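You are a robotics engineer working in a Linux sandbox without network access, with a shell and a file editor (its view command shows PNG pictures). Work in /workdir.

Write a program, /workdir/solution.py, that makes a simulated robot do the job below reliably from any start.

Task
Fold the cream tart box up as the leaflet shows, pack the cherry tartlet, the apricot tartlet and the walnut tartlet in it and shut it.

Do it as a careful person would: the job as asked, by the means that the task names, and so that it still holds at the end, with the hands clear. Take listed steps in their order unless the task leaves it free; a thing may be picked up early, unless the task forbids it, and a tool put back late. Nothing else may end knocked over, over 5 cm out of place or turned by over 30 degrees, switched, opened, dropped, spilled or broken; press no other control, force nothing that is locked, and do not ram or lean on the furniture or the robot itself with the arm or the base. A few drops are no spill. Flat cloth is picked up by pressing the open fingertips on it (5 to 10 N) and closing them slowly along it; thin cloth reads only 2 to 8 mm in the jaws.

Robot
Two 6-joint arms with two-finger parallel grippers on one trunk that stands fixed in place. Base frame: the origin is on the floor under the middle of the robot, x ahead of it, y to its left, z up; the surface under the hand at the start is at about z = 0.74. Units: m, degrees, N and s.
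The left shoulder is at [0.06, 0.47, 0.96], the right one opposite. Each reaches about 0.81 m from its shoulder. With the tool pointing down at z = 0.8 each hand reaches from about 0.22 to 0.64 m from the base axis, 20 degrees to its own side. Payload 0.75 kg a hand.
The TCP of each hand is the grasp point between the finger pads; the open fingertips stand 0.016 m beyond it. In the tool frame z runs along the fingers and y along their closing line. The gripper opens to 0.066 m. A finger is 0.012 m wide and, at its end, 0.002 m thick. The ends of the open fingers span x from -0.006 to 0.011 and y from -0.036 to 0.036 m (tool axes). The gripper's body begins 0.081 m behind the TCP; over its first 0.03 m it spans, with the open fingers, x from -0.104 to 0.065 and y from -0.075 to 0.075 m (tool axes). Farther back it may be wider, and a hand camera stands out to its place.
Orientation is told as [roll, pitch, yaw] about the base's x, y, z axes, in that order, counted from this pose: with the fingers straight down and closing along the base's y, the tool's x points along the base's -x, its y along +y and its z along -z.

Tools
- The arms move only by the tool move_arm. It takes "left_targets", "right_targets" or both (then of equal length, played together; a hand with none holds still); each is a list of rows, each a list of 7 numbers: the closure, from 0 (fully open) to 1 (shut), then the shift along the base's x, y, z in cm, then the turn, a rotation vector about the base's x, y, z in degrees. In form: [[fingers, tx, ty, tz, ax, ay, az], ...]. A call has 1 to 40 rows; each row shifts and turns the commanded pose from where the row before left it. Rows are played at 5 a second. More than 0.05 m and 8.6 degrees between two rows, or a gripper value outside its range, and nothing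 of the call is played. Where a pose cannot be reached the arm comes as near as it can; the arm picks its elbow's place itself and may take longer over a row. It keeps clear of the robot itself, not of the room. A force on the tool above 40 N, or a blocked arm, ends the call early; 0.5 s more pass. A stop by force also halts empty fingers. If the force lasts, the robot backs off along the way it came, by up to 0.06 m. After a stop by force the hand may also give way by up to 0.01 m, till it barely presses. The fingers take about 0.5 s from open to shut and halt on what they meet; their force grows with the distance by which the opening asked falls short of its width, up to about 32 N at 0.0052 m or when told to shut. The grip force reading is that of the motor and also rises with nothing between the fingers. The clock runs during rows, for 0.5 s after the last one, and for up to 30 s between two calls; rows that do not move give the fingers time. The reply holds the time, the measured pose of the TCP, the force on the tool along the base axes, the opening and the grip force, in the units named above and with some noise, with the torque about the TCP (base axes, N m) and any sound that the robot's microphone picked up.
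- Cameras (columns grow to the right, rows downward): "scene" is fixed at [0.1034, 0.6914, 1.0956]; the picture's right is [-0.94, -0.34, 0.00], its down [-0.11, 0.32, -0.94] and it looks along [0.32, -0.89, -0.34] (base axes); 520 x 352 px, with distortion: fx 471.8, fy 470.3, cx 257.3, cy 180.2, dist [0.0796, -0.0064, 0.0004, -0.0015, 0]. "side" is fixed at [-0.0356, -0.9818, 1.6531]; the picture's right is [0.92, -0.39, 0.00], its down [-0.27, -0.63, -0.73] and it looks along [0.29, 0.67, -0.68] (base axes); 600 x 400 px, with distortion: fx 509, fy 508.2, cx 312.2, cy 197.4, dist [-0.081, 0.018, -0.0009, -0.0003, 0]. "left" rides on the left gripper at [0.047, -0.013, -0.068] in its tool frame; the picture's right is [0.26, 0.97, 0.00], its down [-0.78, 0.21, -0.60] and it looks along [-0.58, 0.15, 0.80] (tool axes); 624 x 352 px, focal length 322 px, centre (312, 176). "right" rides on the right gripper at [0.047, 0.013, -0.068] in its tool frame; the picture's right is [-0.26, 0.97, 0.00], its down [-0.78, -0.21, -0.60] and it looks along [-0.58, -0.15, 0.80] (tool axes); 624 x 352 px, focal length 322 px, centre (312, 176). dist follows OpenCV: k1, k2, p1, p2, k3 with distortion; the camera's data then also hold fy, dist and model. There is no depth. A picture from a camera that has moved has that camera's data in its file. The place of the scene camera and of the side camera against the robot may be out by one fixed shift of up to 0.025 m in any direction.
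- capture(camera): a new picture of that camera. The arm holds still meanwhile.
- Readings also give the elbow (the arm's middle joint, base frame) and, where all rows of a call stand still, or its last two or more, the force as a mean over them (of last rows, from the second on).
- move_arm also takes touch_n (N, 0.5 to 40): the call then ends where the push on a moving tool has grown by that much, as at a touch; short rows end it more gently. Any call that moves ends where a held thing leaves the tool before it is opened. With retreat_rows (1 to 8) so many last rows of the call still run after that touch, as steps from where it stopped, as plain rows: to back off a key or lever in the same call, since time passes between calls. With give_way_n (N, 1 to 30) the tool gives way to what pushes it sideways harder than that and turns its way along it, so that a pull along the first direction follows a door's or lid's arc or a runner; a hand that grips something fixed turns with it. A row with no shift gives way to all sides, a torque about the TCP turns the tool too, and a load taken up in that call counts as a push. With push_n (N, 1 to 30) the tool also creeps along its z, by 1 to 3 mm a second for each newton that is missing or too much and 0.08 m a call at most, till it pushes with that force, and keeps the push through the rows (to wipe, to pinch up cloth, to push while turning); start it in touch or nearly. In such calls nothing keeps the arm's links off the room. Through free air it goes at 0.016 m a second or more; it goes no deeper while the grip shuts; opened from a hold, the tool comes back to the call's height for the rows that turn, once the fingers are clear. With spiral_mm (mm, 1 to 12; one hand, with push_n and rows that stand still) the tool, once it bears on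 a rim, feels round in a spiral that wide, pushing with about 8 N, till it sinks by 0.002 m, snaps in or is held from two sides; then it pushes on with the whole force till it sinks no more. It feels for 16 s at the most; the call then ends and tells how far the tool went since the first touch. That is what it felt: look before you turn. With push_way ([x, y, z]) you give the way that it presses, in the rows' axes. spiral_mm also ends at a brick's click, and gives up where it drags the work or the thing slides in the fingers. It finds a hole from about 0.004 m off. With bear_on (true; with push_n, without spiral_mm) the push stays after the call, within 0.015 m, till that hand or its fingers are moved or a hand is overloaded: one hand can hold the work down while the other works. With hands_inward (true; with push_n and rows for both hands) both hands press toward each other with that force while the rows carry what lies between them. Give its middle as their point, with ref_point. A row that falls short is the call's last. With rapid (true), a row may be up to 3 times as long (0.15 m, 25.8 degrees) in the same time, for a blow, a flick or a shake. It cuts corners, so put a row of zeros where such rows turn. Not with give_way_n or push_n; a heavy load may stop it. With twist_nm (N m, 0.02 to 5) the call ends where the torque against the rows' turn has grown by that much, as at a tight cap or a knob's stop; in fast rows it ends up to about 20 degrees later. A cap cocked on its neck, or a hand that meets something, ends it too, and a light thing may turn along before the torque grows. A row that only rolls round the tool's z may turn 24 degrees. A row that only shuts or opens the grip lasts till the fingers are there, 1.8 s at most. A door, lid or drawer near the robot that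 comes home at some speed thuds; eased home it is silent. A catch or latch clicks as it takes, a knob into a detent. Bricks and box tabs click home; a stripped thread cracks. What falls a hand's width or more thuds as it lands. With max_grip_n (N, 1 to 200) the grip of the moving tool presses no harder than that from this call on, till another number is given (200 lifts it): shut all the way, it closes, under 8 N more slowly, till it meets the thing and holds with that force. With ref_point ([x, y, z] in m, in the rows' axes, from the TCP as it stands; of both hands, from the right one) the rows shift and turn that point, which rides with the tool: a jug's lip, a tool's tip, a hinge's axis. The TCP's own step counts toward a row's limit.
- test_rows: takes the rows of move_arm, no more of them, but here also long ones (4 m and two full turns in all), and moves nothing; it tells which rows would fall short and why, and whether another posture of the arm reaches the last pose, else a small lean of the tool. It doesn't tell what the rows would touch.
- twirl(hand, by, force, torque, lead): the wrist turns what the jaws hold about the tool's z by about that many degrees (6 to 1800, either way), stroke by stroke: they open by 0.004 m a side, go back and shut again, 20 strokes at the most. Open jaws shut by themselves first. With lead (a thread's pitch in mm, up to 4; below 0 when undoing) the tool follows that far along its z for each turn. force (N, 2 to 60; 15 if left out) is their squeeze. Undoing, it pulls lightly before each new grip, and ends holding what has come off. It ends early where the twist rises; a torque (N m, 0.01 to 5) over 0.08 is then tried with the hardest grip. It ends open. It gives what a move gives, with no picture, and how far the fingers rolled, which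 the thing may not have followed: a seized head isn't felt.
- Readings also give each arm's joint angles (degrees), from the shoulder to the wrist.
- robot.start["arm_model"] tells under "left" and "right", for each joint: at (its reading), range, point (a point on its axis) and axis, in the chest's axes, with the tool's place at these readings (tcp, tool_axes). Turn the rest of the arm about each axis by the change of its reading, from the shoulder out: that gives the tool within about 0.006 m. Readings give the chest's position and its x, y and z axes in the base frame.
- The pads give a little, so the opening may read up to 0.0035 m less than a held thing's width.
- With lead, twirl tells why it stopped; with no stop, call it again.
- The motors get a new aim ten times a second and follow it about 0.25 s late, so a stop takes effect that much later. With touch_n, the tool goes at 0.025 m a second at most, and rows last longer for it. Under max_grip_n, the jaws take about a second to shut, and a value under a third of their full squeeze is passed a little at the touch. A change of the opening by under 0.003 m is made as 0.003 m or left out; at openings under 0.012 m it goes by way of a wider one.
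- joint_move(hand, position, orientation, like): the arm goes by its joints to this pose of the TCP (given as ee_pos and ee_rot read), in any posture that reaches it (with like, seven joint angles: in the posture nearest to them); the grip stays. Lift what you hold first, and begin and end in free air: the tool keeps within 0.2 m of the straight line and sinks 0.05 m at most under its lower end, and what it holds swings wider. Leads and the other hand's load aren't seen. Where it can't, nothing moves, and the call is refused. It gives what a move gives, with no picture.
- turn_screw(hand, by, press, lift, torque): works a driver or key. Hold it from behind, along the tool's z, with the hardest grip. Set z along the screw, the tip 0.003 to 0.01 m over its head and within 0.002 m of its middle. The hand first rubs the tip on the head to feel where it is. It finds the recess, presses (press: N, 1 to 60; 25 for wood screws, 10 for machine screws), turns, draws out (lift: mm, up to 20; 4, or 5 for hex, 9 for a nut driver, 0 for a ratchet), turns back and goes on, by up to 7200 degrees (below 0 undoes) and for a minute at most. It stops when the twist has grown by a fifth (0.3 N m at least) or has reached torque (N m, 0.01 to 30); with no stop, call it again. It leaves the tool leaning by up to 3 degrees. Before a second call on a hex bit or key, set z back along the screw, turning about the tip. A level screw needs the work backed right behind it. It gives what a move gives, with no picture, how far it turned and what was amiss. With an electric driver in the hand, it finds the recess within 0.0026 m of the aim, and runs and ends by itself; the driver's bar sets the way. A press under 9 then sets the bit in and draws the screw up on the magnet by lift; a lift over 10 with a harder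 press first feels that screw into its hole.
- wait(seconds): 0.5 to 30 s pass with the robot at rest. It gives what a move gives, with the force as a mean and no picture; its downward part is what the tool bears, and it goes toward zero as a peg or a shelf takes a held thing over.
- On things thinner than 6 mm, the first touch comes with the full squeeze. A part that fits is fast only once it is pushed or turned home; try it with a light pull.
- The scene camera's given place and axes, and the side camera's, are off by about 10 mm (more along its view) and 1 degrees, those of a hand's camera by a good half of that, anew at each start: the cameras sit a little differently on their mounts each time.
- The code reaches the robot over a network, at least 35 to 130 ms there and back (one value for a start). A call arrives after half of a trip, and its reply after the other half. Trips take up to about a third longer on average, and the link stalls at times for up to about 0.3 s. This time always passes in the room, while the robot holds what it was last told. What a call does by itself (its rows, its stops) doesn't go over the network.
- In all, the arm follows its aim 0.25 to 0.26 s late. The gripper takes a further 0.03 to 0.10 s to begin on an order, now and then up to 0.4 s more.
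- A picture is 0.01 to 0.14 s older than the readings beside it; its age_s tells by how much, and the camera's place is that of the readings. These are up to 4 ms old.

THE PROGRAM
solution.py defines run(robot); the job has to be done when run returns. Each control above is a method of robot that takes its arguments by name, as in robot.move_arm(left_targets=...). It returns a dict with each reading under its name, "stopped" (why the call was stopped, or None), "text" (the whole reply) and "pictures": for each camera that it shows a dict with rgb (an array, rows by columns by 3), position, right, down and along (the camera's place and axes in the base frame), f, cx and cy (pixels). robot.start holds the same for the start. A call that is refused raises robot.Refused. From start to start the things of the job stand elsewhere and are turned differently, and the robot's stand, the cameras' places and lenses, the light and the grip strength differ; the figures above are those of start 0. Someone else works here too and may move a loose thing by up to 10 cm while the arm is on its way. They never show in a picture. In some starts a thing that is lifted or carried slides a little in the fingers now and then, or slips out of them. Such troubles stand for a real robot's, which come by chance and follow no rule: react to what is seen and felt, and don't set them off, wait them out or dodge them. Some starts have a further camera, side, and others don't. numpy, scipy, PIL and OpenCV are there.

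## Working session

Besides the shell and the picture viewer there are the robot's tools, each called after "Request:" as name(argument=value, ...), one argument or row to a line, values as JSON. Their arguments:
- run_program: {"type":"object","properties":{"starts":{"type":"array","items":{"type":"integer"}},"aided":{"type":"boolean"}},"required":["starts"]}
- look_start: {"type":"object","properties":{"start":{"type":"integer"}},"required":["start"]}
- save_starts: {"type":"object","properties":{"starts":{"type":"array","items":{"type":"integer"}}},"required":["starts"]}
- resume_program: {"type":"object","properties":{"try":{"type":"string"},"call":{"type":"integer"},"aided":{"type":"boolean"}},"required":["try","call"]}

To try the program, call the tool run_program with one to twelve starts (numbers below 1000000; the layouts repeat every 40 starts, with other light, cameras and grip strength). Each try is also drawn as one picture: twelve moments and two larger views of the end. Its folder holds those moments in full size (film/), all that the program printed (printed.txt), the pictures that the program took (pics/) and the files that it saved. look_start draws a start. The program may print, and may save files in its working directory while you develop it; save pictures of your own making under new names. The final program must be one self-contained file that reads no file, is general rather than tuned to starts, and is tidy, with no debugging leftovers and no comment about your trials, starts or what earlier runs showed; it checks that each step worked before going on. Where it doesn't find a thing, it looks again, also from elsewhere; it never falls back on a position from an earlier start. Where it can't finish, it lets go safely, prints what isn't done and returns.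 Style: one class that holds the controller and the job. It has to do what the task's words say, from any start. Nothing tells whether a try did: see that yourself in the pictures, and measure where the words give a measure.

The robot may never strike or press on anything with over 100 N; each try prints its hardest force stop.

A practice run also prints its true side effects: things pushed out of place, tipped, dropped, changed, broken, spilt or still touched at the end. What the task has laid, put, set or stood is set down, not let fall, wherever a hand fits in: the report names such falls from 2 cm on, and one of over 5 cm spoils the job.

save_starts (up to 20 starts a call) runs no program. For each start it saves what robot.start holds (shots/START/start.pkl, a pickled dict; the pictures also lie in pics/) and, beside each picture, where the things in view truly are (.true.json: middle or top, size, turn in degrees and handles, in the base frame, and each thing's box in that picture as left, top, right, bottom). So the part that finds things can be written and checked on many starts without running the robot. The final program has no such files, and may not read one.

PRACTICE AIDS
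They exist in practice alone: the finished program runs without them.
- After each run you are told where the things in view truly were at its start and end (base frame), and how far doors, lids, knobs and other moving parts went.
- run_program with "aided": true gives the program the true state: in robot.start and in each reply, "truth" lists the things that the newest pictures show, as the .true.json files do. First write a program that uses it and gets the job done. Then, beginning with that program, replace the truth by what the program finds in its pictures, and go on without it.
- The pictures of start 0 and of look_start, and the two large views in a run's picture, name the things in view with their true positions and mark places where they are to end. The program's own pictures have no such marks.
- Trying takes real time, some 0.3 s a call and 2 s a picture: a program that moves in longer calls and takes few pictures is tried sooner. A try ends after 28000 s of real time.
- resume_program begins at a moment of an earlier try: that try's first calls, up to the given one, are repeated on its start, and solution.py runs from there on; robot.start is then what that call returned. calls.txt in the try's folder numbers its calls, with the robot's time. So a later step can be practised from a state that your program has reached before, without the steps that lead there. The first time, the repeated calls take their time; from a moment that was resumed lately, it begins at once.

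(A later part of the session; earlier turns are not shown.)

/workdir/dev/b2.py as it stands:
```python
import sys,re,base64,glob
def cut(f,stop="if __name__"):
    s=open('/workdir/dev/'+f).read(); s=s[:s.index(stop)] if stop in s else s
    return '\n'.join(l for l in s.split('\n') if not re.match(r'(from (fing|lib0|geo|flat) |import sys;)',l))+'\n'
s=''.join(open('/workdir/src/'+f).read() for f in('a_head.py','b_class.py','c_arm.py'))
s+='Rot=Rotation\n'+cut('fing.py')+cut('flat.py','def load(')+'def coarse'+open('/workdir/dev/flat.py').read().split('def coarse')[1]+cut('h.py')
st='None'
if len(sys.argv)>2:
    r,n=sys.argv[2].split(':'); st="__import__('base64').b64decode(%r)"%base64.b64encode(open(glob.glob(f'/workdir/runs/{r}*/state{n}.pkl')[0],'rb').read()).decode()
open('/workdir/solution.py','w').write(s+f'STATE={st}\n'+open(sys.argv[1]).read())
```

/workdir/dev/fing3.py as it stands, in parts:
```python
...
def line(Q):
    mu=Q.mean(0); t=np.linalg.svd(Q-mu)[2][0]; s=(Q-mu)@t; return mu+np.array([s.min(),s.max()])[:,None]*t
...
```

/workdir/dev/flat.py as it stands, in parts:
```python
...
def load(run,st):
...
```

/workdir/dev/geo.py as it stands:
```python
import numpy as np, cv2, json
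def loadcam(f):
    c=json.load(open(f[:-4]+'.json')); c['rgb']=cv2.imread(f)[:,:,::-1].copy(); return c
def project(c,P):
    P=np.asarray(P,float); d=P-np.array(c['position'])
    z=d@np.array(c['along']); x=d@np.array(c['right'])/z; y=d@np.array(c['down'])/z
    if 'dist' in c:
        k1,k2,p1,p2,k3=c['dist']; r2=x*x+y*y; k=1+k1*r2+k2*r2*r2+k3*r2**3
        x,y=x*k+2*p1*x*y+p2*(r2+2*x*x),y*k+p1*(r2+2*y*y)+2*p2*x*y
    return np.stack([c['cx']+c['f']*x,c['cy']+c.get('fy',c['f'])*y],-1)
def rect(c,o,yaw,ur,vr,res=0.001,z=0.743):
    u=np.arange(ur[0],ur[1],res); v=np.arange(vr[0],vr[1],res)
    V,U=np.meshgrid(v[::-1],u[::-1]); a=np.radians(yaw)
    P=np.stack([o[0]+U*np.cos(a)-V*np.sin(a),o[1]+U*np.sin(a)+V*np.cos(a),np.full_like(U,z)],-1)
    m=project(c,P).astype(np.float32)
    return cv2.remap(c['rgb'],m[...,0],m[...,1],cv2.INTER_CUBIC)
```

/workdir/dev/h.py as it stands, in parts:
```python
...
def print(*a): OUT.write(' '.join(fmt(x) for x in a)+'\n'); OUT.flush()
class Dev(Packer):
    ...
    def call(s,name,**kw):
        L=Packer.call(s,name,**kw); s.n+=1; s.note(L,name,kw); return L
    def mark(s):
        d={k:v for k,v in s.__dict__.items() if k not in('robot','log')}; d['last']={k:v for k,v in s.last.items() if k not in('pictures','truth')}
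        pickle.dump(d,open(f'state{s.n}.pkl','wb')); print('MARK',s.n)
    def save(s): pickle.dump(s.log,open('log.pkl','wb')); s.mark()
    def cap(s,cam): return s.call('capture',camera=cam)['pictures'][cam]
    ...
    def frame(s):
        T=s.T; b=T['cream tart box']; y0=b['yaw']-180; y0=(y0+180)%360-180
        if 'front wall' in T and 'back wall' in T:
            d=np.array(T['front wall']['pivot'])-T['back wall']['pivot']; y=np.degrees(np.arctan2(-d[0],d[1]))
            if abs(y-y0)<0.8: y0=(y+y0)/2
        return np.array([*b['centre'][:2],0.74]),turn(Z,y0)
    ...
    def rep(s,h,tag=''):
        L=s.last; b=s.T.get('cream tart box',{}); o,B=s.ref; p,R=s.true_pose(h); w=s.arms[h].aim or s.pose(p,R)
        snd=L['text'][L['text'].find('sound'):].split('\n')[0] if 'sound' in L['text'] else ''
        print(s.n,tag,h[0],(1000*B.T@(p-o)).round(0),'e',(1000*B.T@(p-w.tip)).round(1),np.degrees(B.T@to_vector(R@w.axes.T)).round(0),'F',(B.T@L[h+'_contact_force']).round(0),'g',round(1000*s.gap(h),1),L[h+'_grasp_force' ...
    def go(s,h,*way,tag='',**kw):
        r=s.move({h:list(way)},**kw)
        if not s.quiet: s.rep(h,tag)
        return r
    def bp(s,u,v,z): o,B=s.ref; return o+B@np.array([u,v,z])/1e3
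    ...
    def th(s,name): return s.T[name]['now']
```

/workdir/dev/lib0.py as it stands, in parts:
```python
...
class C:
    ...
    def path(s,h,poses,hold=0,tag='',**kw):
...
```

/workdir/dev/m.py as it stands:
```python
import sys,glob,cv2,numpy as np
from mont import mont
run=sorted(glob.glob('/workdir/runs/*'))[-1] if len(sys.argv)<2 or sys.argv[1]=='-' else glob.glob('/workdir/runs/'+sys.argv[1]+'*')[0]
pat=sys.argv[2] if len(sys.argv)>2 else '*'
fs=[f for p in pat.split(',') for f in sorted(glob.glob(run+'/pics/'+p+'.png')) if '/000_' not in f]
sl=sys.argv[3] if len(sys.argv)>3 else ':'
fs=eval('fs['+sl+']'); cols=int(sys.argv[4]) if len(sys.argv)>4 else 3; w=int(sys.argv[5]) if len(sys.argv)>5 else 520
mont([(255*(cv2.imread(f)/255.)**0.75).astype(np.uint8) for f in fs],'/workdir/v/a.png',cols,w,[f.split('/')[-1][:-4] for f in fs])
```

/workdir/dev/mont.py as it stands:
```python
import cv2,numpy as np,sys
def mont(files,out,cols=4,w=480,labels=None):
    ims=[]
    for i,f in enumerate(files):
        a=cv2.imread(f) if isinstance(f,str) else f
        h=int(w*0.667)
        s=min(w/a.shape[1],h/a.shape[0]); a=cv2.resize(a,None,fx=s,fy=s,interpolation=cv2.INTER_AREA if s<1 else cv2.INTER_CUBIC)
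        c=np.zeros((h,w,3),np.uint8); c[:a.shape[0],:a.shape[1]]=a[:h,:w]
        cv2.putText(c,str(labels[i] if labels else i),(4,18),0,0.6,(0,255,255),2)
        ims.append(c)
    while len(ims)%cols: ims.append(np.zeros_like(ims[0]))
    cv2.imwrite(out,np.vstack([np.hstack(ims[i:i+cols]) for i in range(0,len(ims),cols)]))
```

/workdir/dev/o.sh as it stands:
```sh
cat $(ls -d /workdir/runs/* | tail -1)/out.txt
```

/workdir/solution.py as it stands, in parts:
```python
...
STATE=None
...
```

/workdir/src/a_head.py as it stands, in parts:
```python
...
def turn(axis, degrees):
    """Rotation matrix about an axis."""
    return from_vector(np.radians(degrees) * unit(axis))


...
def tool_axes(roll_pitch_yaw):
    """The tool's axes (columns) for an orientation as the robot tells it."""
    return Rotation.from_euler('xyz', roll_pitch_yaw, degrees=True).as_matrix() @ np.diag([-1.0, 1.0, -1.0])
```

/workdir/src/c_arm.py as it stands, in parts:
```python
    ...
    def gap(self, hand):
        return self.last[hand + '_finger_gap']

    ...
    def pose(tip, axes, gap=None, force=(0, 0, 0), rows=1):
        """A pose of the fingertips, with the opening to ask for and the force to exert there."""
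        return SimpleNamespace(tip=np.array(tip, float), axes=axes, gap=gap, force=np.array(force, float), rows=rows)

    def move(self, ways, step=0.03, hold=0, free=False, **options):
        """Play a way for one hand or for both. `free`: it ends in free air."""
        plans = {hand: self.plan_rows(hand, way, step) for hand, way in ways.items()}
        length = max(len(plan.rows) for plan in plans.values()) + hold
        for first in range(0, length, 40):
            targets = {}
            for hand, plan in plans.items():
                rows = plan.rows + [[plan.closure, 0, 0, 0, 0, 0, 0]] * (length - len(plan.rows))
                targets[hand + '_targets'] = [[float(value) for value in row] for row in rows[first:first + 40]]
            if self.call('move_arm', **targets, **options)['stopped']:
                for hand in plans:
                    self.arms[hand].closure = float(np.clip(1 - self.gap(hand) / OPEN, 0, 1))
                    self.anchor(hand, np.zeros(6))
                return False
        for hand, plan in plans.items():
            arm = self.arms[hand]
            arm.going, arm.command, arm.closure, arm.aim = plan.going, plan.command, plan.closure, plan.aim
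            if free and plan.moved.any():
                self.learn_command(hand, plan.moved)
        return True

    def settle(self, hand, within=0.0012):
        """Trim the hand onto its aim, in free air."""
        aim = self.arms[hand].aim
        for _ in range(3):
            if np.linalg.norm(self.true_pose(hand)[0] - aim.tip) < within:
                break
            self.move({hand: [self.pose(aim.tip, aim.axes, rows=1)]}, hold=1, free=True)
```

```bash
cd /workdir && cat > dev/lay2.py <<'E'
import sys; sys.path.insert(0,'dev')
from geo import *
from mont import mont
ims=[];L=[int(a) for a in sys.argv[1:]]
for s in L:
    c=loadcam(f'shots/{s}/pics/000_side.png'); im=rect(c,(0,0),0,(0.0,0.8),(-0.7,0.5),0.003,0.741)[:,:,::-1].copy(); im=(255*(im/255.)**0.7).astype(np.uint8)
    for x in np.arange(0.1,0.8,0.1): cv2.line(im,(0,int((0.8-x)/0.003)),(12,int((0.8-x)/0.003)),(0,0,255))
    cv2.line(im,(0,int(0.62/0.003)),(400,int(0.62/0.003)),(0,255,0)); ims.append(im)
mont(ims,'v/a.png',4,400,[str(s) for s in L])
E
python3 dev/lay2.py 0 4 9 10 11 13 24 25 31 33 34 37 2 14 27 22
```

```text
(no output)
```

View /workdir/v/a.png

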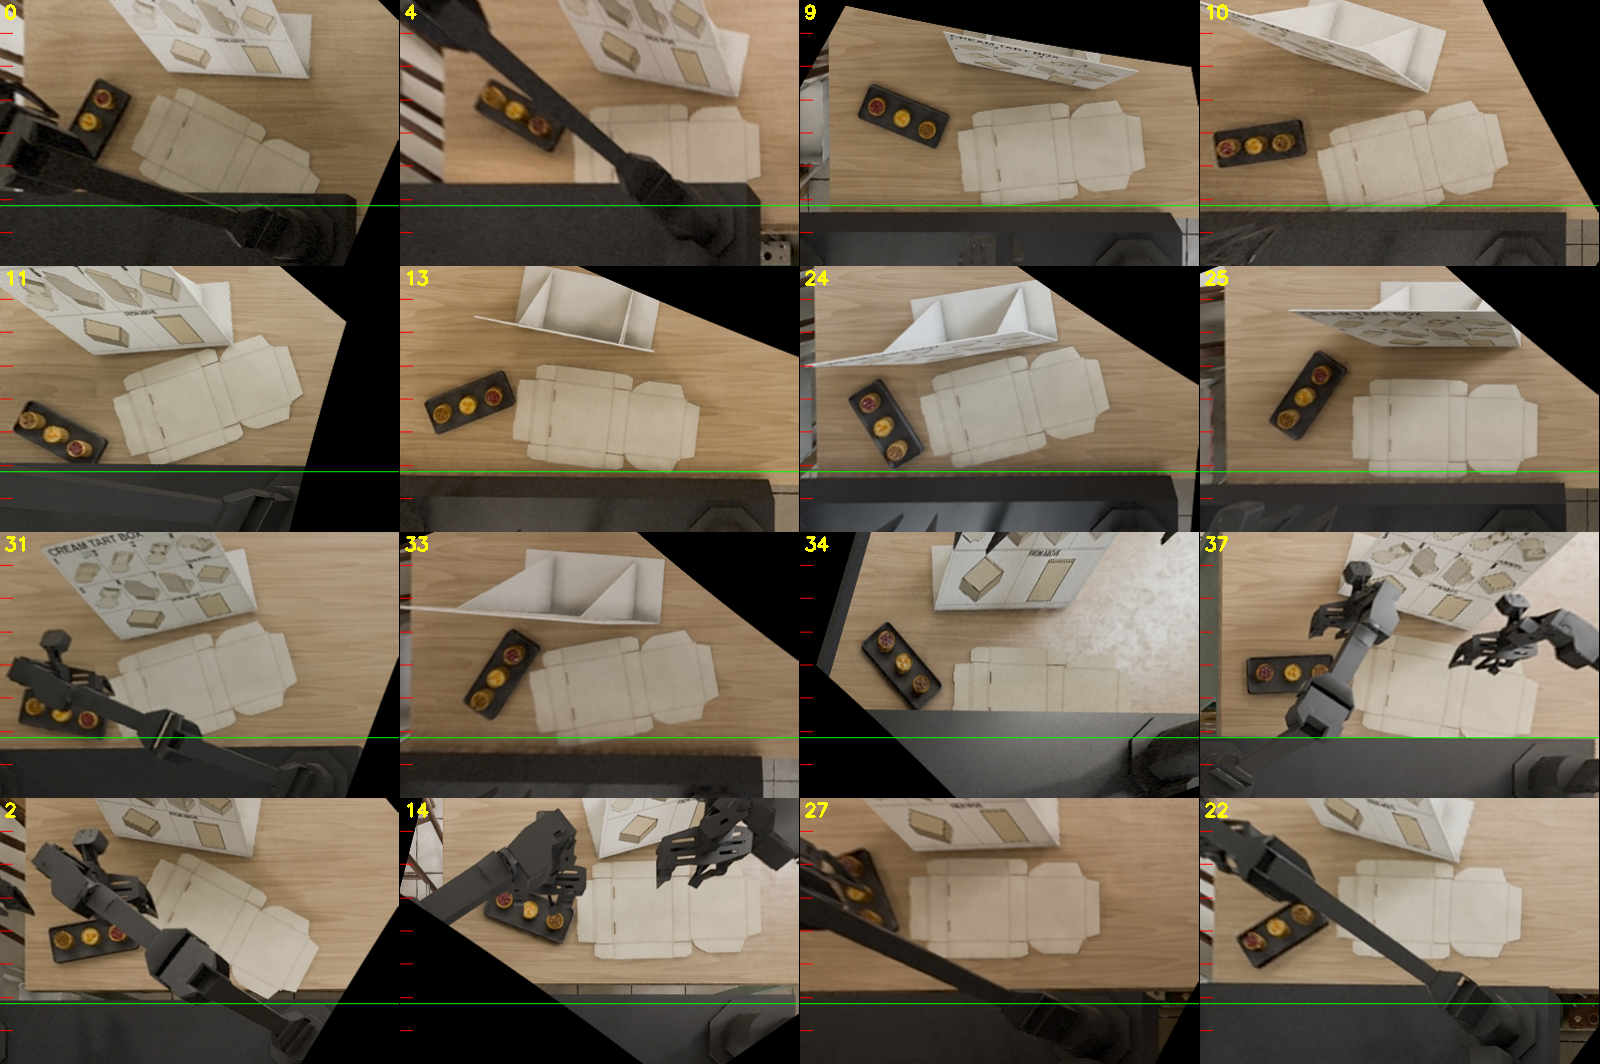

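```bash
cd /workdir && python3 - <<'E'
import pickle,glob
for r in sorted(glob.glob('runs/0[01]*/log.pkl')):
    log=pickle.load(open(r,'rb')); print(r[5:8],[e.get('n') for e in log if 'out of reach' in e['L'].get('text','')],end='; ')
log=pickle.load(open('runs/021_start8/log.pkl','rb')); print([k for e in log if e['n']==29 for k in e['L']])
E
python3 - <<'E'
s=open('/workdir/src/c_arm.py').read()
s=s.replace("""            if self.call('move_arm', **targets, **options)['stopped']:
""","""            reply = self.call('move_arm', **targets, **options)
            if reply['stopped'] or 'out of reach' in reply['text']:
""")
open('/workdir/src/c_arm.py','w').write(s)
s=open('/workdir/dev/h.py').read()
s=s.replace("L['stopped'] or '',snd","L['stopped'] or ('REACH' if 'out of reach' in L['text'] else ''),snd")
open('/workdir/dev/h.py','w').write(s)
E
cat > dev/e10.py <<'E'
def run(robot):
    c=Dev(robot,STATE); P=c.P_; k=dict(hold=1,free=True); h='right'
    c.go('left',P(50,60,3,0,-35,f=(5,0,-12),n=5),hold=1)
    c.go('left',P(50,60,3,0,-35,f=(0,0,-12)),P(50,60,3,0,-35,f=(-3,0,-20),n=2),hold=1); c.ref=c.frame()
    def Q(u,z,lean=-5,v=0,**k): return P(u,v,z,90,0,lean,gap=66,side=1,**k)
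    c.go(h,Q(-156,80,v=-100),Q(-158,25,n=2),Q(-156,8,n=3),**k); c.mark()
    c.go(h,Q(-156,0,f=(0,0,-5),n=3),hold=1)
    c.go(h,Q(-148,0,f=(3,0,-5),n=2),Q(-148,0,f=(12,0,-5),n=3),hold=1); c.mark()
    for th in(0,4,8,12,16,22,30,40):
        t=np.radians(th); N=12 if th<20 else 8; c.go(h,Q(-97.5-50.4*np.cos(t)-1.5*np.sin(t),1.5+50.4*np.sin(t)-1.5*np.cos(t),f=(N,0,0),n=2),hold=1)
        if th>10 and c.th('right side')<2: break
    c.save()
E
python3 dev/b2.py dev/e10.py 015:26
```

```text
004 []; 004 []; 004 []; 006 []; 007 []; 008 []; 009 []; 010 []; 011 []; 012 []; 013 [28]; 014 []; 014 []; 014 []; 015 []; 016 []; 017 []; 018 []; 019 []; ['stopped', 'text', 'clock', 'left_ee_pos', 'left_ee_rot', 'left_contact_force', 'left_ft_torque', 'left_finger_gap', 'left_grasp_force', 'left_joint angles', 'left_elbow', 'right_ee_pos', 'right_ee_rot', 'right_contact_force', 'right_ft_torque', 'right_finger_gap', 'right_grasp_force', 'right_joint angles', 'right_elbow', 'right hand out of reach, approached as far as the arm can', "right joints allow a turn about the tool's z of", 'chest position', 'chest axes', 'truth']
```

Request:
resume_program(
  try="015_start8",
  call=26,
  aided=true,
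)

```text
start 8: the program ran to its end; ended at 56 s after 11 calls; force stops 0; side effects: tart box is still touched; picture: runs/025_start8/film.png
truly, at the start (base frame, m): cream tart box middle [0.391, -0.061, 0.741], turned 169.0 degrees; cherry tartlet middle [0.416, 0.274, 0.754], turned -110.0 degrees; cream tart box inside top [0.391, -0.063, 0.743], turned 169.0 degrees; apricot tartlet middle [0.492, 0.242, 0.754], turned -70.0 degrees; walnut tartlet middle [0.567, 0.21, 0.754], turned -30.0 degrees; cream tart box right side middle [0.271, -0.039, 0.741], turned to 0.0 degrees (shut 90.0, open 0.0); cream tart box back wall middle [0.37, -0.176, 0.741], turned to -0.0 degrees (shut 90.0, open 0.0); black baking tray middle [0.492, 0.242, 0.746], turned -110.0 degrees; cream tart box right back ear middle [0.25, -0.153, 0.741], turned to 0.0 degrees (shut 90.0, open 0.0); cream tart box inner wall middle [0.423, 0.109, 0.741], turned to 0.0 degrees (shut 90.0, open 0.0); cream tart box front wall middle [0.413, 0.054, 0.741], turned to -0.0 degrees (shut 90.0, open 0.0); cream tart box right front ear middle [0.292, 0.077, 0.741], turned to -0.0 degrees (shut 90.0, open 0.0); cream tart box left side middle [0.512, -0.083, 0.741], turned to 0.0 degrees (shut 90.0, open 0.0); cream tart box wall top middle [0.418, 0.082, 0.741], turned to -0.0 degrees (shut 90.0, open 0.0); cream tart box left back ear middle [0.491, -0.198, 0.741], turned to 0.0 degrees (shut 90.0, open 0.0); cream tart box lid middle [0.35, -0.285, 0.741], turned to 0.0 degrees (shut 90.0, open 0.0)
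truly, at the end (base frame, m): cream tart box middle [0.423, -0.063, 0.741], turned 175.0 degrees; cherry tartlet middle [0.416, 0.274, 0.754], turned -110.0 degrees; cream tart box inside top [0.422, -0.065, 0.743], turned 175.0 degrees; apricot tartlet middle [0.492, 0.242, 0.754], turned -70.0 degrees; walnut tartlet middle [0.567, 0.21, 0.754], turned -30.0 degrees; cream tart box right side middle [0.3, -0.051, 0.742], turned to 0.0 degrees (shut 90.0, open 0.0); cream tart box front wall middle [0.434, 0.053, 0.742], turned to 0.0 degrees (shut 90.0, open 0.0); cream tart box wall top middle [0.437, 0.081, 0.742], turned to -0.0 degrees (shut 90.0, open 0.0); cream tart box left front ear middle [0.556, 0.042, 0.742], turned to 0.6 degrees (shut 90.0, open 0.0); cream tart box inner wall middle [0.439, 0.109, 0.742], turned to -0.0 degrees (shut 90.0, open 0.0); cream tart box left side middle [0.545, -0.075, 0.742], turned to 0.2 degrees (shut 90.0, open 0.0); cream tart box right back ear middle [0.29, -0.167, 0.742], turned to 0.0 degrees (shut 90.0, open 0.0); cream tart box right front ear middle [0.312, 0.066, 0.742], turned to 0.0 degrees (shut 90.0, open 0.0); cream tart box back wall middle [0.411, -0.179, 0.741], turned to 0.0 degrees (shut 90.0, open 0.0); cream tart box left back ear middle [0.533, -0.191, 0.742], turned to 0.0 degrees (shut 90.0, open 0.0); cream tart box right lid wing middle [0.288, -0.283, 0.742], turned to 0.0 degrees (shut 90.0, open 0.0)
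truly, parts that move: cream tart box right side turns from 90 (shut) to 0 (open) degrees: 0 at the start, 0 to 9.8 on the way, 0 at the end; cream tart box back wall turns from 90 (shut) to 0 (open) degrees: -0 at the start, -0 to -0 on the way, 0 at the end; cream tart box right back ear turns from 90 (shut) to 0 (open) degrees: 0 at the start, 0 to 0 on the way, 0 at the end; cream tart box inner wall turns from 90 (shut) to 0 (open) degrees: 0 at the start, 0 to 0 on the way, -0 at the end; cream tart box front wall turns from 90 (shut) to 0 (open) degrees: -0 at the start, -0 to -0 on the way, 0 at the end; cream tart box right front ear turns from 90 (shut) to 0 (open) degrees: -0 at the start, -0 to -0 on the way, 0 at the end; cream tart box left side turns from 90 (shut) to 0 (open) degrees: 0 at the start, 0 to 0.2 on the way, 0.2 at the end; cream tart box wall top turns from 90 (shut) to 0 (open) degrees: -0 at the start, -0 to -0 on the way, -0 at the end
```

```bash
cd /workdir && sh dev/o.sh
```

```text
27  l [49 60 3] e [-1 0.1 0.3] [1 -1 -1] F [-11 3 15] g 0.0 25.9   | [17 -3 1] 170.0  
28  l [50 61 3] e [-0.3 1 0.2] [1 -1 -1] F [5 -4 17] g 0.0 25.8   | [17 -2 1] 170.0  
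29  r [-120 1 13] e [3.5 1.3 2.4] [0 0 0] F [-2 -5 1] g 65.9 0.0   | [0 0 1] 170.0  
MARK 29
30  r [-121 -3 3] e [2.1 -3.2 0] [0 0 0] F [0 -2 14] g 65.9 0.0   | [0 0 1] 170.0  
31  r [-113 -3 4] e [1.9 -2.5 0.8] [-1 -1 2] F [-19 -9 12] g 66.1 0.3   | [0 0 1] 171.0  
MARK 31
32  r [-113 -3 4] e [2.1 -2.6 0.8] [-1 -1 2] F [-19 -10 7] g 66.1 0.6   | [1 0 1] 171.0  
33  r [-99 -7 5] e [16.4 -6.6 -1] [-1 -2 1] F [-13 -3 -4] g 65.9 0.4   | [14 6 1] 174.0  
34  r [-99 -7 6] e [16.1 -7.1 -4.1] [-1 -2 1] F [-11 -1 -4] g 65.9 0.0   | [14 6 1] 174.0  rs=2
35  r [-99 -6 9] e [15.1 -6.4 -4.3] [-1 -2 2] F [-11 -1 -5] g 65.9 1.0   | [14 6 1] 174.0  rs=5
36  r [-98 -7 13] e [15.5 -7 -3.6] [-1 -2 2] F [-13 -2 -7] g 65.9 0.3   | [15 6 1] 174.0  rs=10
37  r [-72 -10 25] e [39.9 -10.2 2.8] [0 -2 -2] F [-1 -1 -2] g 65.9 0.0   | [15 6 1] 175.0  
MARK 37
```

```bash
cd /workdir && cat > dev/e10.py <<'E'
def run(robot):
    c=Dev(robot,STATE); P=c.P_; k=dict(hold=1,free=True); h='right'
    def Q(u,z,lean=-2,v=0,**k): return P(u,v,z,90,0,lean,gap=66,side=1,**k)
    def A(th,N,n=1,dz=0): t=np.radians(th); return Q(-97.5-50.4*np.cos(t)-1.5*np.sin(t),1.5+50.4*np.sin(t)-1.5*np.cos(t)+dz,f=(N,0,0),n=n)
    c.go(h,Q(-158,0,f=(0,0,-5),n=3),hold=1)
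    c.move({h:[Q(-148,0,f=(3,0,-5),n=2),Q(-148,0,f=(8,0,-5),n=3)],'left':[P(33,62,3,0,-35,f=(-5,0,-24),n=5)]},hold=1); c.rep(h); c.rep('left'); c.mark()
    c.go(h,A(10,8),A(22,8),A(32,7),hold=1)
    c.go(h,A(32,7),hold=3)
    c.save()
E
python3 dev/b2.py dev/e10.py 025:29
```

```text
(no output)
```

Request:
resume_program(
  try="025_start8",
  call=29,
  aided=true,
)

```text
start 8: the program ran to its end; ended at 51 s after 4 calls; force stops 0; side effects: tart box is still touched; picture: runs/026_start8/film.png
truly, at the start (base frame, m): cream tart box middle [0.391, -0.061, 0.741], turned 169.0 degrees; cherry tartlet middle [0.416, 0.274, 0.754], turned -110.0 degrees; cream tart box inside top [0.391, -0.063, 0.743], turned 169.0 degrees; apricot tartlet middle [0.492, 0.242, 0.754], turned -70.0 degrees; walnut tartlet middle [0.567, 0.21, 0.754], turned -30.0 degrees; cream tart box right side middle [0.271, -0.039, 0.741], turned to 0.0 degrees (shut 90.0, open 0.0); cream tart box back wall middle [0.37, -0.176, 0.741], turned to -0.0 degrees (shut 90.0, open 0.0); black baking tray middle [0.492, 0.242, 0.746], turned -110.0 degrees; cream tart box right back ear middle [0.25, -0.153, 0.741], turned to 0.0 degrees (shut 90.0, open 0.0); cream tart box inner wall middle [0.423, 0.109, 0.741], turned to 0.0 degrees (shut 90.0, open 0.0); cream tart box front wall middle [0.413, 0.054, 0.741], turned to -0.0 degrees (shut 90.0, open 0.0); cream tart box right front ear middle [0.292, 0.077, 0.741], turned to -0.0 degrees (shut 90.0, open 0.0); cream tart box left side middle [0.512, -0.083, 0.741], turned to 0.0 degrees (shut 90.0, open 0.0); cream tart box wall top middle [0.418, 0.082, 0.741], turned to -0.0 degrees (shut 90.0, open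 0.0); cream tart box left back ear middle [0.491, -0.198, 0.741], turned to 0.0 degrees (shut 90.0, open 0.0); cream tart box lid middle [0.35, -0.285, 0.741], turned to 0.0 degrees (shut 90.0, open 0.0)
truly, at the end (base frame, m): cream tart box middle [0.412, -0.064, 0.741], turned 174.0 degrees; cherry tartlet middle [0.416, 0.274, 0.754], turned -110.0 degrees; cream tart box inside top [0.412, -0.066, 0.743], turned 174.0 degrees; apricot tartlet middle [0.492, 0.242, 0.754], turned -70.0 degrees; walnut tartlet middle [0.567, 0.21, 0.754], turned -30.0 degrees; cream tart box front wall middle [0.425, 0.052, 0.742], turned to 0.0 degrees (shut 90.0, open 0.0); cream tart box right side middle [0.29, -0.05, 0.742], turned to 1.3 degrees (shut 90.0, open 0.0); cream tart box wall top middle [0.428, 0.08, 0.742], turned to -0.0 degrees (shut 90.0, open 0.0); cream tart box left front ear middle [0.547, 0.039, 0.742], turned to 0.6 degrees (shut 90.0, open 0.0); cream tart box inner wall middle [0.431, 0.108, 0.742], turned to -0.0 degrees (shut 90.0, open 0.0); cream tart box left side middle [0.534, -0.078, 0.742], turned to 0.1 degrees (shut 90.0, open 0.0); cream tart box right back ear middle [0.277, -0.166, 0.742], turned to 0.0 degrees (shut 90.0, open 0.0); cream tart box right front ear middle [0.303, 0.066, 0.742], turned to 0.0 degrees (shut 90.0, open 0.0); cream tart box back wall middle [0.399, -0.18, 0.741], turned to 0.0 degrees (shut 90.0, open 0.0); cream tart box left back ear middle [0.521, -0.193, 0.742], turned to 0.0 degrees (shut 90.0, open 0.0); cream tart box right lid wing middle [0.275, -0.282, 0.742], turned to 0.0 degrees (shut 90.0, open 0.0)
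truly, parts that move: cream tart box right side turns from 90 (shut) to 0 (open) degrees: 0 at the start, 0 to 1.3 on the way, 1.3 at the end; cream tart box back wall turns from 90 (shut) to 0 (open) degrees: -0 at the start, -0 to -0 on the way, 0 at the end; cream tart box right back ear turns from 90 (shut) to 0 (open) degrees: 0 at the start, 0 to 0 on the way, 0 at the end; cream tart box inner wall turns from 90 (shut) to 0 (open) degrees: 0 at the start, 0 to 0 on the way, -0 at the end; cream tart box front wall turns from 90 (shut) to 0 (open) degrees: -0 at the start, -0 to -0 on the way, 0 at the end; cream tart box right front ear turns from 90 (shut) to 0 (open) degrees: -0 at the start, -0 to -0 on the way, 0 at the end; cream tart box left side turns from 90 (shut) to 0 (open) degrees: 0 at the start, 0 to 0.1 on the way, 0.1 at the end; cream tart box wall top turns from 90 (shut) to 0 (open) degrees: -0 at the start, -0 to -0 on the way, -0 at the end
```

```bash
cd /workdir && sh dev/o.sh
```

```text
30  r [-123 -1 2] e [2.3 -0.5 0.6] [0 0 0] F [-3 -7 8] g 65.9 0.0   | [0 0 1] 170.0  
31  r [-113 0 2] e [1.9 -0.3 1] [0 -1 1] F [-13 -4 8] g 65.9 0.2   | [0 2 1] 171.0  
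31  l [29 67 2] e [-3.6 5 -0.6] [2 -1 -2] F [9 -4 17] g 0.0 25.9   | [0 2 1] 171.0  
MARK 31
32  r [-72 -10 31] e [36.4 -10 2.7] [0 -2 -2] F [-1 -1 -3] g 65.9 0.1   | [5 3 1] 174.0  rs=1
33  r [-75 -10 29] e [32.8 -9.8 1] [0 -2 -2] F [1 1 3] g 65.9 0.0   | [5 3 1] 174.0  rs=1
MARK 33
```

```bash
cd /workdir && cat > dev/e12.py <<'E'
def run(robot):
    c=Dev(robot,STATE); P=c.P_; k=dict(hold=1,free=True); h='right'
    c.move({'left':[c.pose([0.3,0.3,1.0],tool_axes([0,0,0]))],h:[P(60,-150,150,90)]},**k)
    v=-117
    def O(u,z,lean=-4,**k): return P(u,v,z,90,0,-lean,gap=66,side=-1,**k)
    def I(u,lean,w,gap=None,press=18,n=1): return P(u,v,3,90,0,-lean,gap=gap,w=w,side=1,f=(0,0,-press),n=n)
    c.go(h,O(153,40),O(153,10,n=3),**k); c.settle(h); c.cap(h); c.mark()
    c.go(h,O(153,0,f=(0,0,-3),n=3),hold=1)
    c.go(h,O(143,0,f=(-2,0,-2),n=4),hold=1); c.mark()
    u0=143-66
    c.go(h,I(u0,-4,66,n=2),hold=1)
    for i in range(1,5): c.go(h,I(u0+3*i-2,-4+i,66-3*i+2,gap=66-3*i,n=2),hold=1,max_grip_n=12)
    w=1000*c.gap(h); u0=143-w
    for lean in(5,10,15,22,30,38,45):
        c.go(h,I(u0,lean,1000*c.gap(h),gap=30,n=2),hold=1)
        if c.gap(h)<0.035: break
    c.cap('side')
    c.go(h,I(u0,45,66,gap=66,press=5,n=3),hold=2)
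    c.go(h,P(60,-150,110,90,0,-10),**k); c.cap(h)
    c.save()
E
python3 dev/b2.py dev/e12.py 015:20
```

```text
(no output)
```

Request:
resume_program(
  try="015_start8",
  call=20,
  aided=true,
)

```text
start 8: the program ran to its end; ended at 57 s after 19 calls; force stops 0; side effects: none; picture: runs/027_start8/film.png
truly, at the start (base frame, m): cream tart box middle [0.391, -0.061, 0.741], turned 169.0 degrees; cherry tartlet middle [0.416, 0.274, 0.754], turned -110.0 degrees; cream tart box inside top [0.391, -0.063, 0.743], turned 169.0 degrees; apricot tartlet middle [0.492, 0.242, 0.754], turned -70.0 degrees; walnut tartlet middle [0.567, 0.21, 0.754], turned -30.0 degrees; cream tart box right side middle [0.271, -0.039, 0.741], turned to 0.0 degrees (shut 90.0, open 0.0); cream tart box back wall middle [0.37, -0.176, 0.741], turned to -0.0 degrees (shut 90.0, open 0.0); black baking tray middle [0.492, 0.242, 0.746], turned -110.0 degrees; cream tart box right back ear middle [0.25, -0.153, 0.741], turned to 0.0 degrees (shut 90.0, open 0.0); cream tart box inner wall middle [0.423, 0.109, 0.741], turned to 0.0 degrees (shut 90.0, open 0.0); cream tart box front wall middle [0.413, 0.054, 0.741], turned to -0.0 degrees (shut 90.0, open 0.0); cream tart box right front ear middle [0.292, 0.077, 0.741], turned to -0.0 degrees (shut 90.0, open 0.0); cream tart box left side middle [0.512, -0.083, 0.741], turned to 0.0 degrees (shut 90.0, open 0.0); cream tart box wall top middle [0.418, 0.082, 0.741], turned to -0.0 degrees (shut 90.0, open 0.0); cream tart box left back ear middle [0.491, -0.198, 0.741], turned to 0.0 degrees (shut 90.0, open 0.0); cream tart box lid middle [0.35, -0.285, 0.741], turned to 0.0 degrees (shut 90.0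, open 0.0)
truly, at the end (base frame, m): cream tart box middle [0.372, -0.056, 0.742], turned 166.0 degrees; cherry tartlet middle [0.416, 0.274, 0.754], turned -110.0 degrees; cream tart box inside top [0.372, -0.058, 0.743], turned 166.0 degrees; apricot tartlet middle [0.492, 0.242, 0.754], turned -70.0 degrees; walnut tartlet middle [0.567, 0.21, 0.754], turned -30.0 degrees; cream tart box left back ear middle [0.461, -0.199, 0.747], turned to 3.1 degrees (shut 90.0, open 0.0); cream tart box left lid wing middle [0.424, -0.309, 0.742], turned to 0.1 degrees (shut 90.0, open 0.0); cream tart box back wall middle [0.343, -0.17, 0.742], turned to -0.0 degrees (shut 90.0, open 0.0); cream tart box lid middle [0.316, -0.278, 0.741], turned to 0.0 degrees (shut 90.0, open 0.0); cream tart box left side middle [0.491, -0.087, 0.746], turned to 9.3 degrees (shut 90.0, open 0.0); cream tart box lid flap middle [0.289, -0.381, 0.742], turned to 0.0 degrees (shut 90.0, open 0.0); cream tart box right back ear middle [0.225, -0.139, 0.742], turned to 0.9 degrees (shut 90.0, open 0.0); cream tart box right lid wing middle [0.206, -0.253, 0.742], turned to 0.0 degrees (shut 90.0, open 0.0); tart box leaflet middle [0.696, -0.157, 0.873], turned -78.0 degrees; cream tart box right side middle [0.253, -0.026, 0.742], turned to 0.0 degrees (shut 90.0, open 0.0); cream tart box left front ear middle [0.52, 0.027, 0.745], turned to -0.5 degrees (shut 90.0, open 0.0)
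truly, parts that move: cream tart box right side turns from 90 (shut) to 0 (open) degrees: 0 at the start, 0 to 0 on the way, 0 at the end; cream tart box back wall turns from 90 (shut) to 0 (open) degrees: -0 at the start, -0 to 3.7 on the way, -0 at the end; cream tart box right back ear turns from 90 (shut) to 0 (open) degrees: 0 at the start, 0 to 3.5 on the way, 0.9 at the end; cream tart box inner wall turns from 90 (shut) to 0 (open) degrees: 0 at the start, 0 to 0 on the way, 0 at the end; cream tart box front wall turns from 90 (shut) to 0 (open) degrees: -0 at the start, -0 to -0 on the way, 0 at the end; cream tart box right front ear turns from 90 (shut) to 0 (open) degrees: -0 at the start, -0 to -0 on the way, -0 at the end; cream tart box left side turns from 90 (shut) to 0 (open) degrees: 0 at the start, 0 to 22.3 on the way, 9.3 at the end; cream tart box wall top turns from 90 (shut) to 0 (open) degrees: -0 at the start, -0 to -0 on the way, -0 at the end
```

```bash
cd /workdir && sh dev/o.sh
```

```text
22  r [120 -117 11] e [0.2 -0.5 -1] [0 0 0] F [0 0 2] g 65.9 0.1   | [0 0 1] 169.0  
MARK 23
24  r [121 -117 5] e [0.8 0.1 2.2] [0 0 0] F [-7 -5 7] g 65.4 0.1   | [0 0 1] 169.0  
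25  r [112 -118 4] e [1.6 -0.6 1.9] [0 0 0] F [8 4 0] g 65.9 0.0   | [0 0 2] 169.0  
MARK 25
26  r [112 -118 4] e [2.1 -0.8 3] [0 0 0] F [-2 -3 23] g 65.4 0.1   | [0 0 2] 169.0  
27  r [113 -118 4] e [2.9 -0.8 2.3] [0 0 0] F [5 3 9] g 62.9 0.5   | [0 0 2] 169.0  
28  r [113 -118 4] e [0.5 -0.9 1.6] [0 0 0] F [5 3 12] g 62.5 8.3   | [0 0 2] 169.0  
29  r [113 -118 4] e [-0.5 -1.1 1.5] [0 0 0] F [6 5 13] g 62.3 13.1   | [0 0 2] 169.0  ls=1
30  r [113 -118 4] e [-1.9 -1.3 1.4] [0 0 0] F [4 3 12] g 62.3 13.0   | [0 0 2] 169.0  ls=2 lbe=2
31  r [112 -118 7] e [0.8 -1.4 1.4] [0 0 0] F [6 5 12] g 62.1 12.3   | [0 0 2] 169.0  ls=5 lbe=6
32  r [112 -119 10] e [0.3 -1.7 1.9] [1 0 -1] F [8 5 11] g 61.2 9.4   | [0 0 2] 169.0  ls=10 lbe=9
33  r [111 -119 13] e [0.4 -2 1.9] [1 1 -1] F [6 4 10] g 60.4 10.1   | [0 0 4] 169.0 2 bw=2 rbe=2 ls=15 lbe=12
34  r [110 -120 15] e [0.8 -2.7 1.2] [1 1 -2] F [8 4 9] g 57.0 6.6   | [0 0 7] 169.0 4 bw=4 rbe=4 ls=22 lbe=15
35  r [98 -124 10] e [-7.1 -7.2 -7.3] [0 2 -2] F [1 0 5] g 29.3 0.0   | [-9 0 2] 167.0  rbe=1 ls=9 lbe=6
37  r [107 -122 27] e [3.1 -4.9 0.2] [0 1 -1] F [-1 -2 10] g 65.0 0.2   | [-12 2 2] 167.0  ls=9 lbe=8
38  r [62 -149 113] e [2.3 0.6 2.7] [0 0 0] F [0 0 -3] g 65.7 0.1   | [-20 1 2] 166.0  ls=9 lbe=3
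MARK 39
```

```bash
cd /workdir && cat > dev/e12.py <<'E'
def run(robot):
    c=Dev(robot,STATE); P=c.P_; k=dict(hold=1,free=True); h='right'
    v=-117
    def I(u,lean,w,gap=None,press=26,n=1): return P(u,v,3,90,0,-lean,gap=gap,w=w,side=1,f=(0,0,-press),n=n)
    u0=143-66
    c.go(h,I(u0,-4,66,n=2),hold=1)
    c.go(h,I(u0+1,-3,65,gap=63,n=2),I(u0+3,-2,63,gap=60,n=2),I(u0+4,-1,62,gap=56,n=2),hold=1,max_grip_n=22)
    w=1000*c.gap(h); u0=143-w
    for lean in(5,10,15,22,30,38,45):
        c.go(h,I(u0,lean,1000*c.gap(h),gap=0,n=2),hold=1)
        if c.gap(h)<0.035: break
    c.cap(h)
    c.go(h,I(u0,45,66,gap=66,press=5,n=3),hold=2)
    c.go(h,P(60,-150,110,90,0,-10),**k); c.cap(h)
    c.save()
E
python3 dev/b2.py dev/e12.py 027:25
```

```text
(no output)
```

Request:
resume_program(
  try="027_start8",
  call=25,
  aided=true,
)

```text
start 8: the program ran to its end; ended at 55 s after 13 calls; force stops 0; side effects: none; picture: runs/028_start8/film.png
truly, at the start (base frame, m): cream tart box middle [0.391, -0.061, 0.741], turned 169.0 degrees; cherry tartlet middle [0.416, 0.274, 0.754], turned -110.0 degrees; cream tart box inside top [0.391, -0.063, 0.743], turned 169.0 degrees; apricot tartlet middle [0.492, 0.242, 0.754], turned -70.0 degrees; walnut tartlet middle [0.567, 0.21, 0.754], turned -30.0 degrees; cream tart box right side middle [0.271, -0.039, 0.741], turned to 0.0 degrees (shut 90.0, open 0.0); cream tart box back wall middle [0.37, -0.176, 0.741], turned to -0.0 degrees (shut 90.0, open 0.0); black baking tray middle [0.492, 0.242, 0.746], turned -110.0 degrees; cream tart box right back ear middle [0.25, -0.153, 0.741], turned to 0.0 degrees (shut 90.0, open 0.0); cream tart box inner wall middle [0.423, 0.109, 0.741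], turned to 0.0 degrees (shut 90.0, open 0.0); cream tart box front wall middle [0.413, 0.054, 0.741], turned to -0.0 degrees (shut 90.0, open 0.0); cream tart box right front ear middle [0.292, 0.077, 0.741], turned to -0.0 degrees (shut 90.0, open 0.0); cream tart box left side middle [0.512, -0.083, 0.741], turned to 0.0 degrees (shut 90.0, open 0.0); cream tart box wall top middle [0.418, 0.082, 0.741], turned to -0.0 degrees (shut 90.0, open 0.0); cream tart box left back ear middle [0.491, -0.198, 0.741], turned to 0.0 degrees (shut 90.0, open 0.0); cream tart box lid middle [0.35, -0.285, 0.741], turned to 0.0 degrees (shut 90.0, open 0.0)
truly, at the end (base frame, m): cream tart box middle [0.37, -0.056, 0.742], turned 168.0 degrees; cherry tartlet middle [0.416, 0.274, 0.754], turned -110.0 degrees; cream tart box inside top [0.37, -0.058, 0.743], turned 168.0 degrees; apricot tartlet middle [0.492, 0.242, 0.754], turned -70.0 degrees; walnut tartlet middle [0.567, 0.21, 0.754], turned -30.0 degrees; cream tart box left back ear middle [0.464, -0.195, 0.75], turned to 1.2 degrees (shut 90.0, open 0.0); cream tart box left lid wing middle [0.432, -0.306, 0.742], turned to 0.2 degrees (shut 90.0, open 0.0); cream tart box back wall middle [0.346, -0.17, 0.742], turned to -0.7 degrees (shut 90.0, open 0.0); cream tart box lid middle [0.322, -0.279, 0.741], turned to 0.5 degrees (shut 90.0, open 0.0); cream tart box left side middle [0.489, -0.082, 0.749], turned to 17.7 degrees (shut 90.0, open 0.0); cream tart box lid flap middle [0.3, -0.384, 0.742], turned to 0.0 degrees (shut 90.0, open 0.0); cream tart box right back ear middle [0.226, -0.144, 0.742], turned to 0.2 degrees (shut 90.0, open 0.0); cream tart box right lid wing middle [0.212, -0.259, 0.742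], turned to 0.1 degrees (shut 90.0, open 0.0); tart box leaflet middle [0.695, -0.157, 0.873], turned -77.0 degrees; cream tart box right side middle [0.251, -0.03, 0.742], turned to 0.1 degrees (shut 90.0, open 0.0); cream tart box left front ear middle [0.514, 0.033, 0.749], turned to -0.2 degrees (shut 90.0, open 0.0)
truly, parts that move: cream tart box right side turns from 90 (shut) to 0 (open) degrees: 0 at the start, 0 to 0.1 on the way, 0.1 at the end; cream tart box back wall turns from 90 (shut) to 0 (open) degrees: -0 at the start, -4.4 to -0 on the way, -0.7 at the end; cream tart box right back ear turns from 90 (shut) to 0 (open) degrees: 0 at the start, 0 to 0.2 on the way, 0.2 at the end; cream tart box inner wall turns from 90 (shut) to 0 (open) degrees: 0 at the start, 0 to 0 on the way, 0 at the end; cream tart box front wall turns from 90 (shut) to 0 (open) degrees: -0 at the start, -0 to 0.9 on the way, 0.9 at the end; cream tart box right front ear turns from 90 (shut) to 0 (open) degrees: -0 at the start, -0 to -0 on the way, -0 at the end; cream tart box left side turns from 90 (shut) to 0 (open) degrees: 0 at the start, 0 to 41.4 on the way, 17.7 at the end; cream tart box wall top turns from 90 (shut) to 0 (open) degrees: -0 at the start, -0 to -0 on the way, -0 at the end
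```

```bash
cd /workdir && sh dev/o.sh; python3 dev/m.py - '*' ':' 2 624
```

```text
26  r [112 -118 3] e [2.5 -0.8 2.6] [0 0 0] F [0 -1 29] g 65.4 0.0   | [0 0 2] 169.0  
27  r [113 -118 4] e [1.4 -1.2 1.5] [0 0 0] F [6 5 17] g 61.2 16.0   | [0 0 2] 169.0  ls=1
28  r [111 -122 3] e [-0.9 -4.9 -2.5] [0 1 -1] F [7 5 14] g 43.5 17.1   | [-8 -1 2] 168.0  ls=3
29  r [107 -124 6] e [3.5 -7.2 -1.3] [0 1 -2] F [9 6 14] g 43.3 19.6   | [-11 -1 2] 167.0  ls=8
30  r [104 -125 7] e [1.8 -8.1 -1.3] [0 1 -3] F [10 4 14] g 43.3 19.3   | [-11 0 2] 167.0  ls=13
31  r [104 -126 10] e [2.1 -9 -1.6] [1 1 -3] F [8 4 15] g 43.3 19.2   | [-9 1 2] 166.0  ls=19 lbe=-1
32  r [102 -126 12] e [1.9 -9.2 -1.4] [1 2 -4] F [6 3 18] g 43.3 19.3   | [-8 3 2] 165.0  ls=27 lbe=-2
33  r [101 -126 16] e [2.3 -8.6 -0.7] [1 2 -3] F [1 -3 31] g 43.3 19.4   | [-9 2 2] 165.0  ls=35 lbe=-2
34  r [100 -126 18] e [3.1 -8.8 -0.1] [2 2 -3] F [0 -6 35] g 43.1 18.9   | [-9 2 2] 165.0  ls=41 lbe=-3
36  r [109 -120 28] e [3.5 -3.2 1.9] [1 1 -1] F [-2 -3 0] g 65.5 0.1   | [-9 6 3] 166.0 1 bw=-4 ls=24 lbe=-3 l=4
37  r [62 -150 113] e [2.2 0.2 2.6] [0 0 0] F [-1 0 -4] g 65.5 0.1   | [-22 1 2] 168.0  ls=18 lbe=1
MARK 38
```

View /workdir/v/a.png

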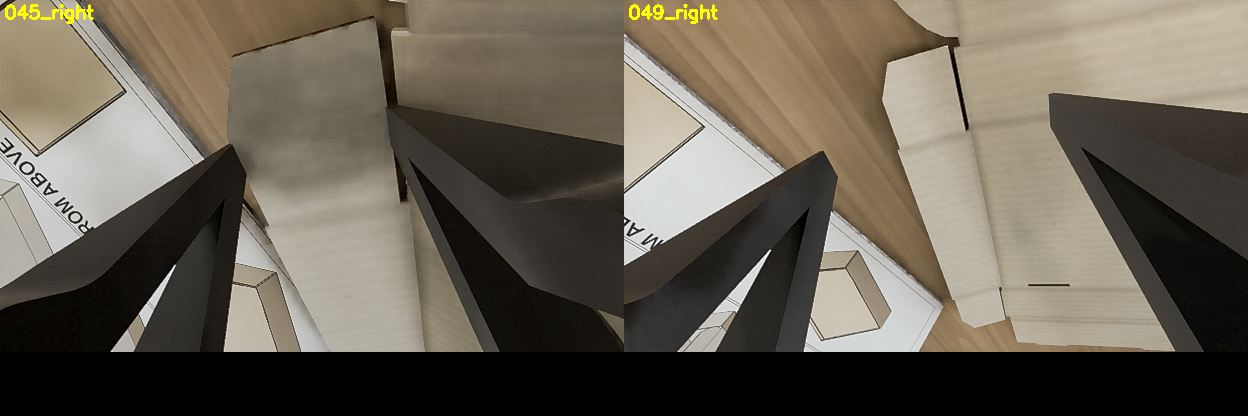

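```bash
cd /workdir && cat >> dev/h.py <<'E'
class Hinge:
    """r outward, z up (mm from the hinge at table level), lean>0 inward"""
    def __init__(s,c,h,at,out,yaw):
        s.c=c; s.h=h; s.at=np.array(at,float); s.out=np.array([*out,0.]); s.yaw=yaw
    def pose(s,r,z,lean,w,gap='w',f=(0,0),n=1,ref=1,along=0):
        # (r,z): tip of the outer (ref=1) or inner (ref=-1) finger at opening w
        c=s.c; B=c.ref[1]; ax=np.cross(s.out,Z); R=B@turn(ax,lean)@tool_axes([0,0,s.yaw]); t=np.radians(lean)
        r,z=r-ref*w/2*np.cos(t),z-ref*w/2*np.sin(t); g=w if gap=='w' else gap
        return c.pose(c.bp(*(np.r_[s.at,0]+r*s.out+z*Z+along*ax)),R,None if g is None else g/1e3,B@(f[0]*s.out+f[1]*Z),n)
    def jack(s,th,lean,L,d,gap=0,f=(0,0),n=1):
        t,p=np.radians([th,lean]); E=np.array([L*np.cos(t)+1.5*np.sin(t),1.5+L*np.sin(t)-1.5*np.cos(t)])
        tip=E-d*np.array([-np.sin(p),np.cos(p)])-0.1*d*np.array([np.cos(p),np.sin(p)]); a=t-p
        w=max(2,d/np.tan(a)+3/np.sin(a)-0.1*d); return s.pose(*tip,lean,w,gap=w if gap=='w' else gap,f=f,n=n)
E
cat > dev/e13.py <<'E'
def run(robot):
    c=Dev(robot,STATE); P=c.P_; k=dict(hold=1,free=True); h='right'; c.ref=c.frame()
    H=Hinge(c,h,(97.5,-50),(1,0),90); th=c.th('left side'); L=50.4; d=L*np.sin(np.radians(th))-1
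    c.go(h,H.pose(57,40,-8,66),H.pose(57,14,-8,66,n=2),**k); c.settle(h)
    c.go(h,H.pose(57,0,-8,66,n=3),hold=1)
    c.go(h,H.jack(th,-8,L,d,gap='w',n=4),hold=1,max_grip_n=25); c.mark()
    for t,l in((25,-6),(40,-3),(55,0),(75,5),(95,12),(115,28),(130,45)): c.go(h,H.jack(t,l,L,d,n=2))
    c.cap(h); c.cap('side'); c.mark()
    def rel():
        c.go(h,H.pose(0,38,20,50,ref=0,n=5),H.pose(5,30,0,60,ref=0,n=3),hold=3,tag='REL')
    rel(); c.save()
E
python3 dev/b2.py dev/e13.py 028:38
```

```text
(no output)
```

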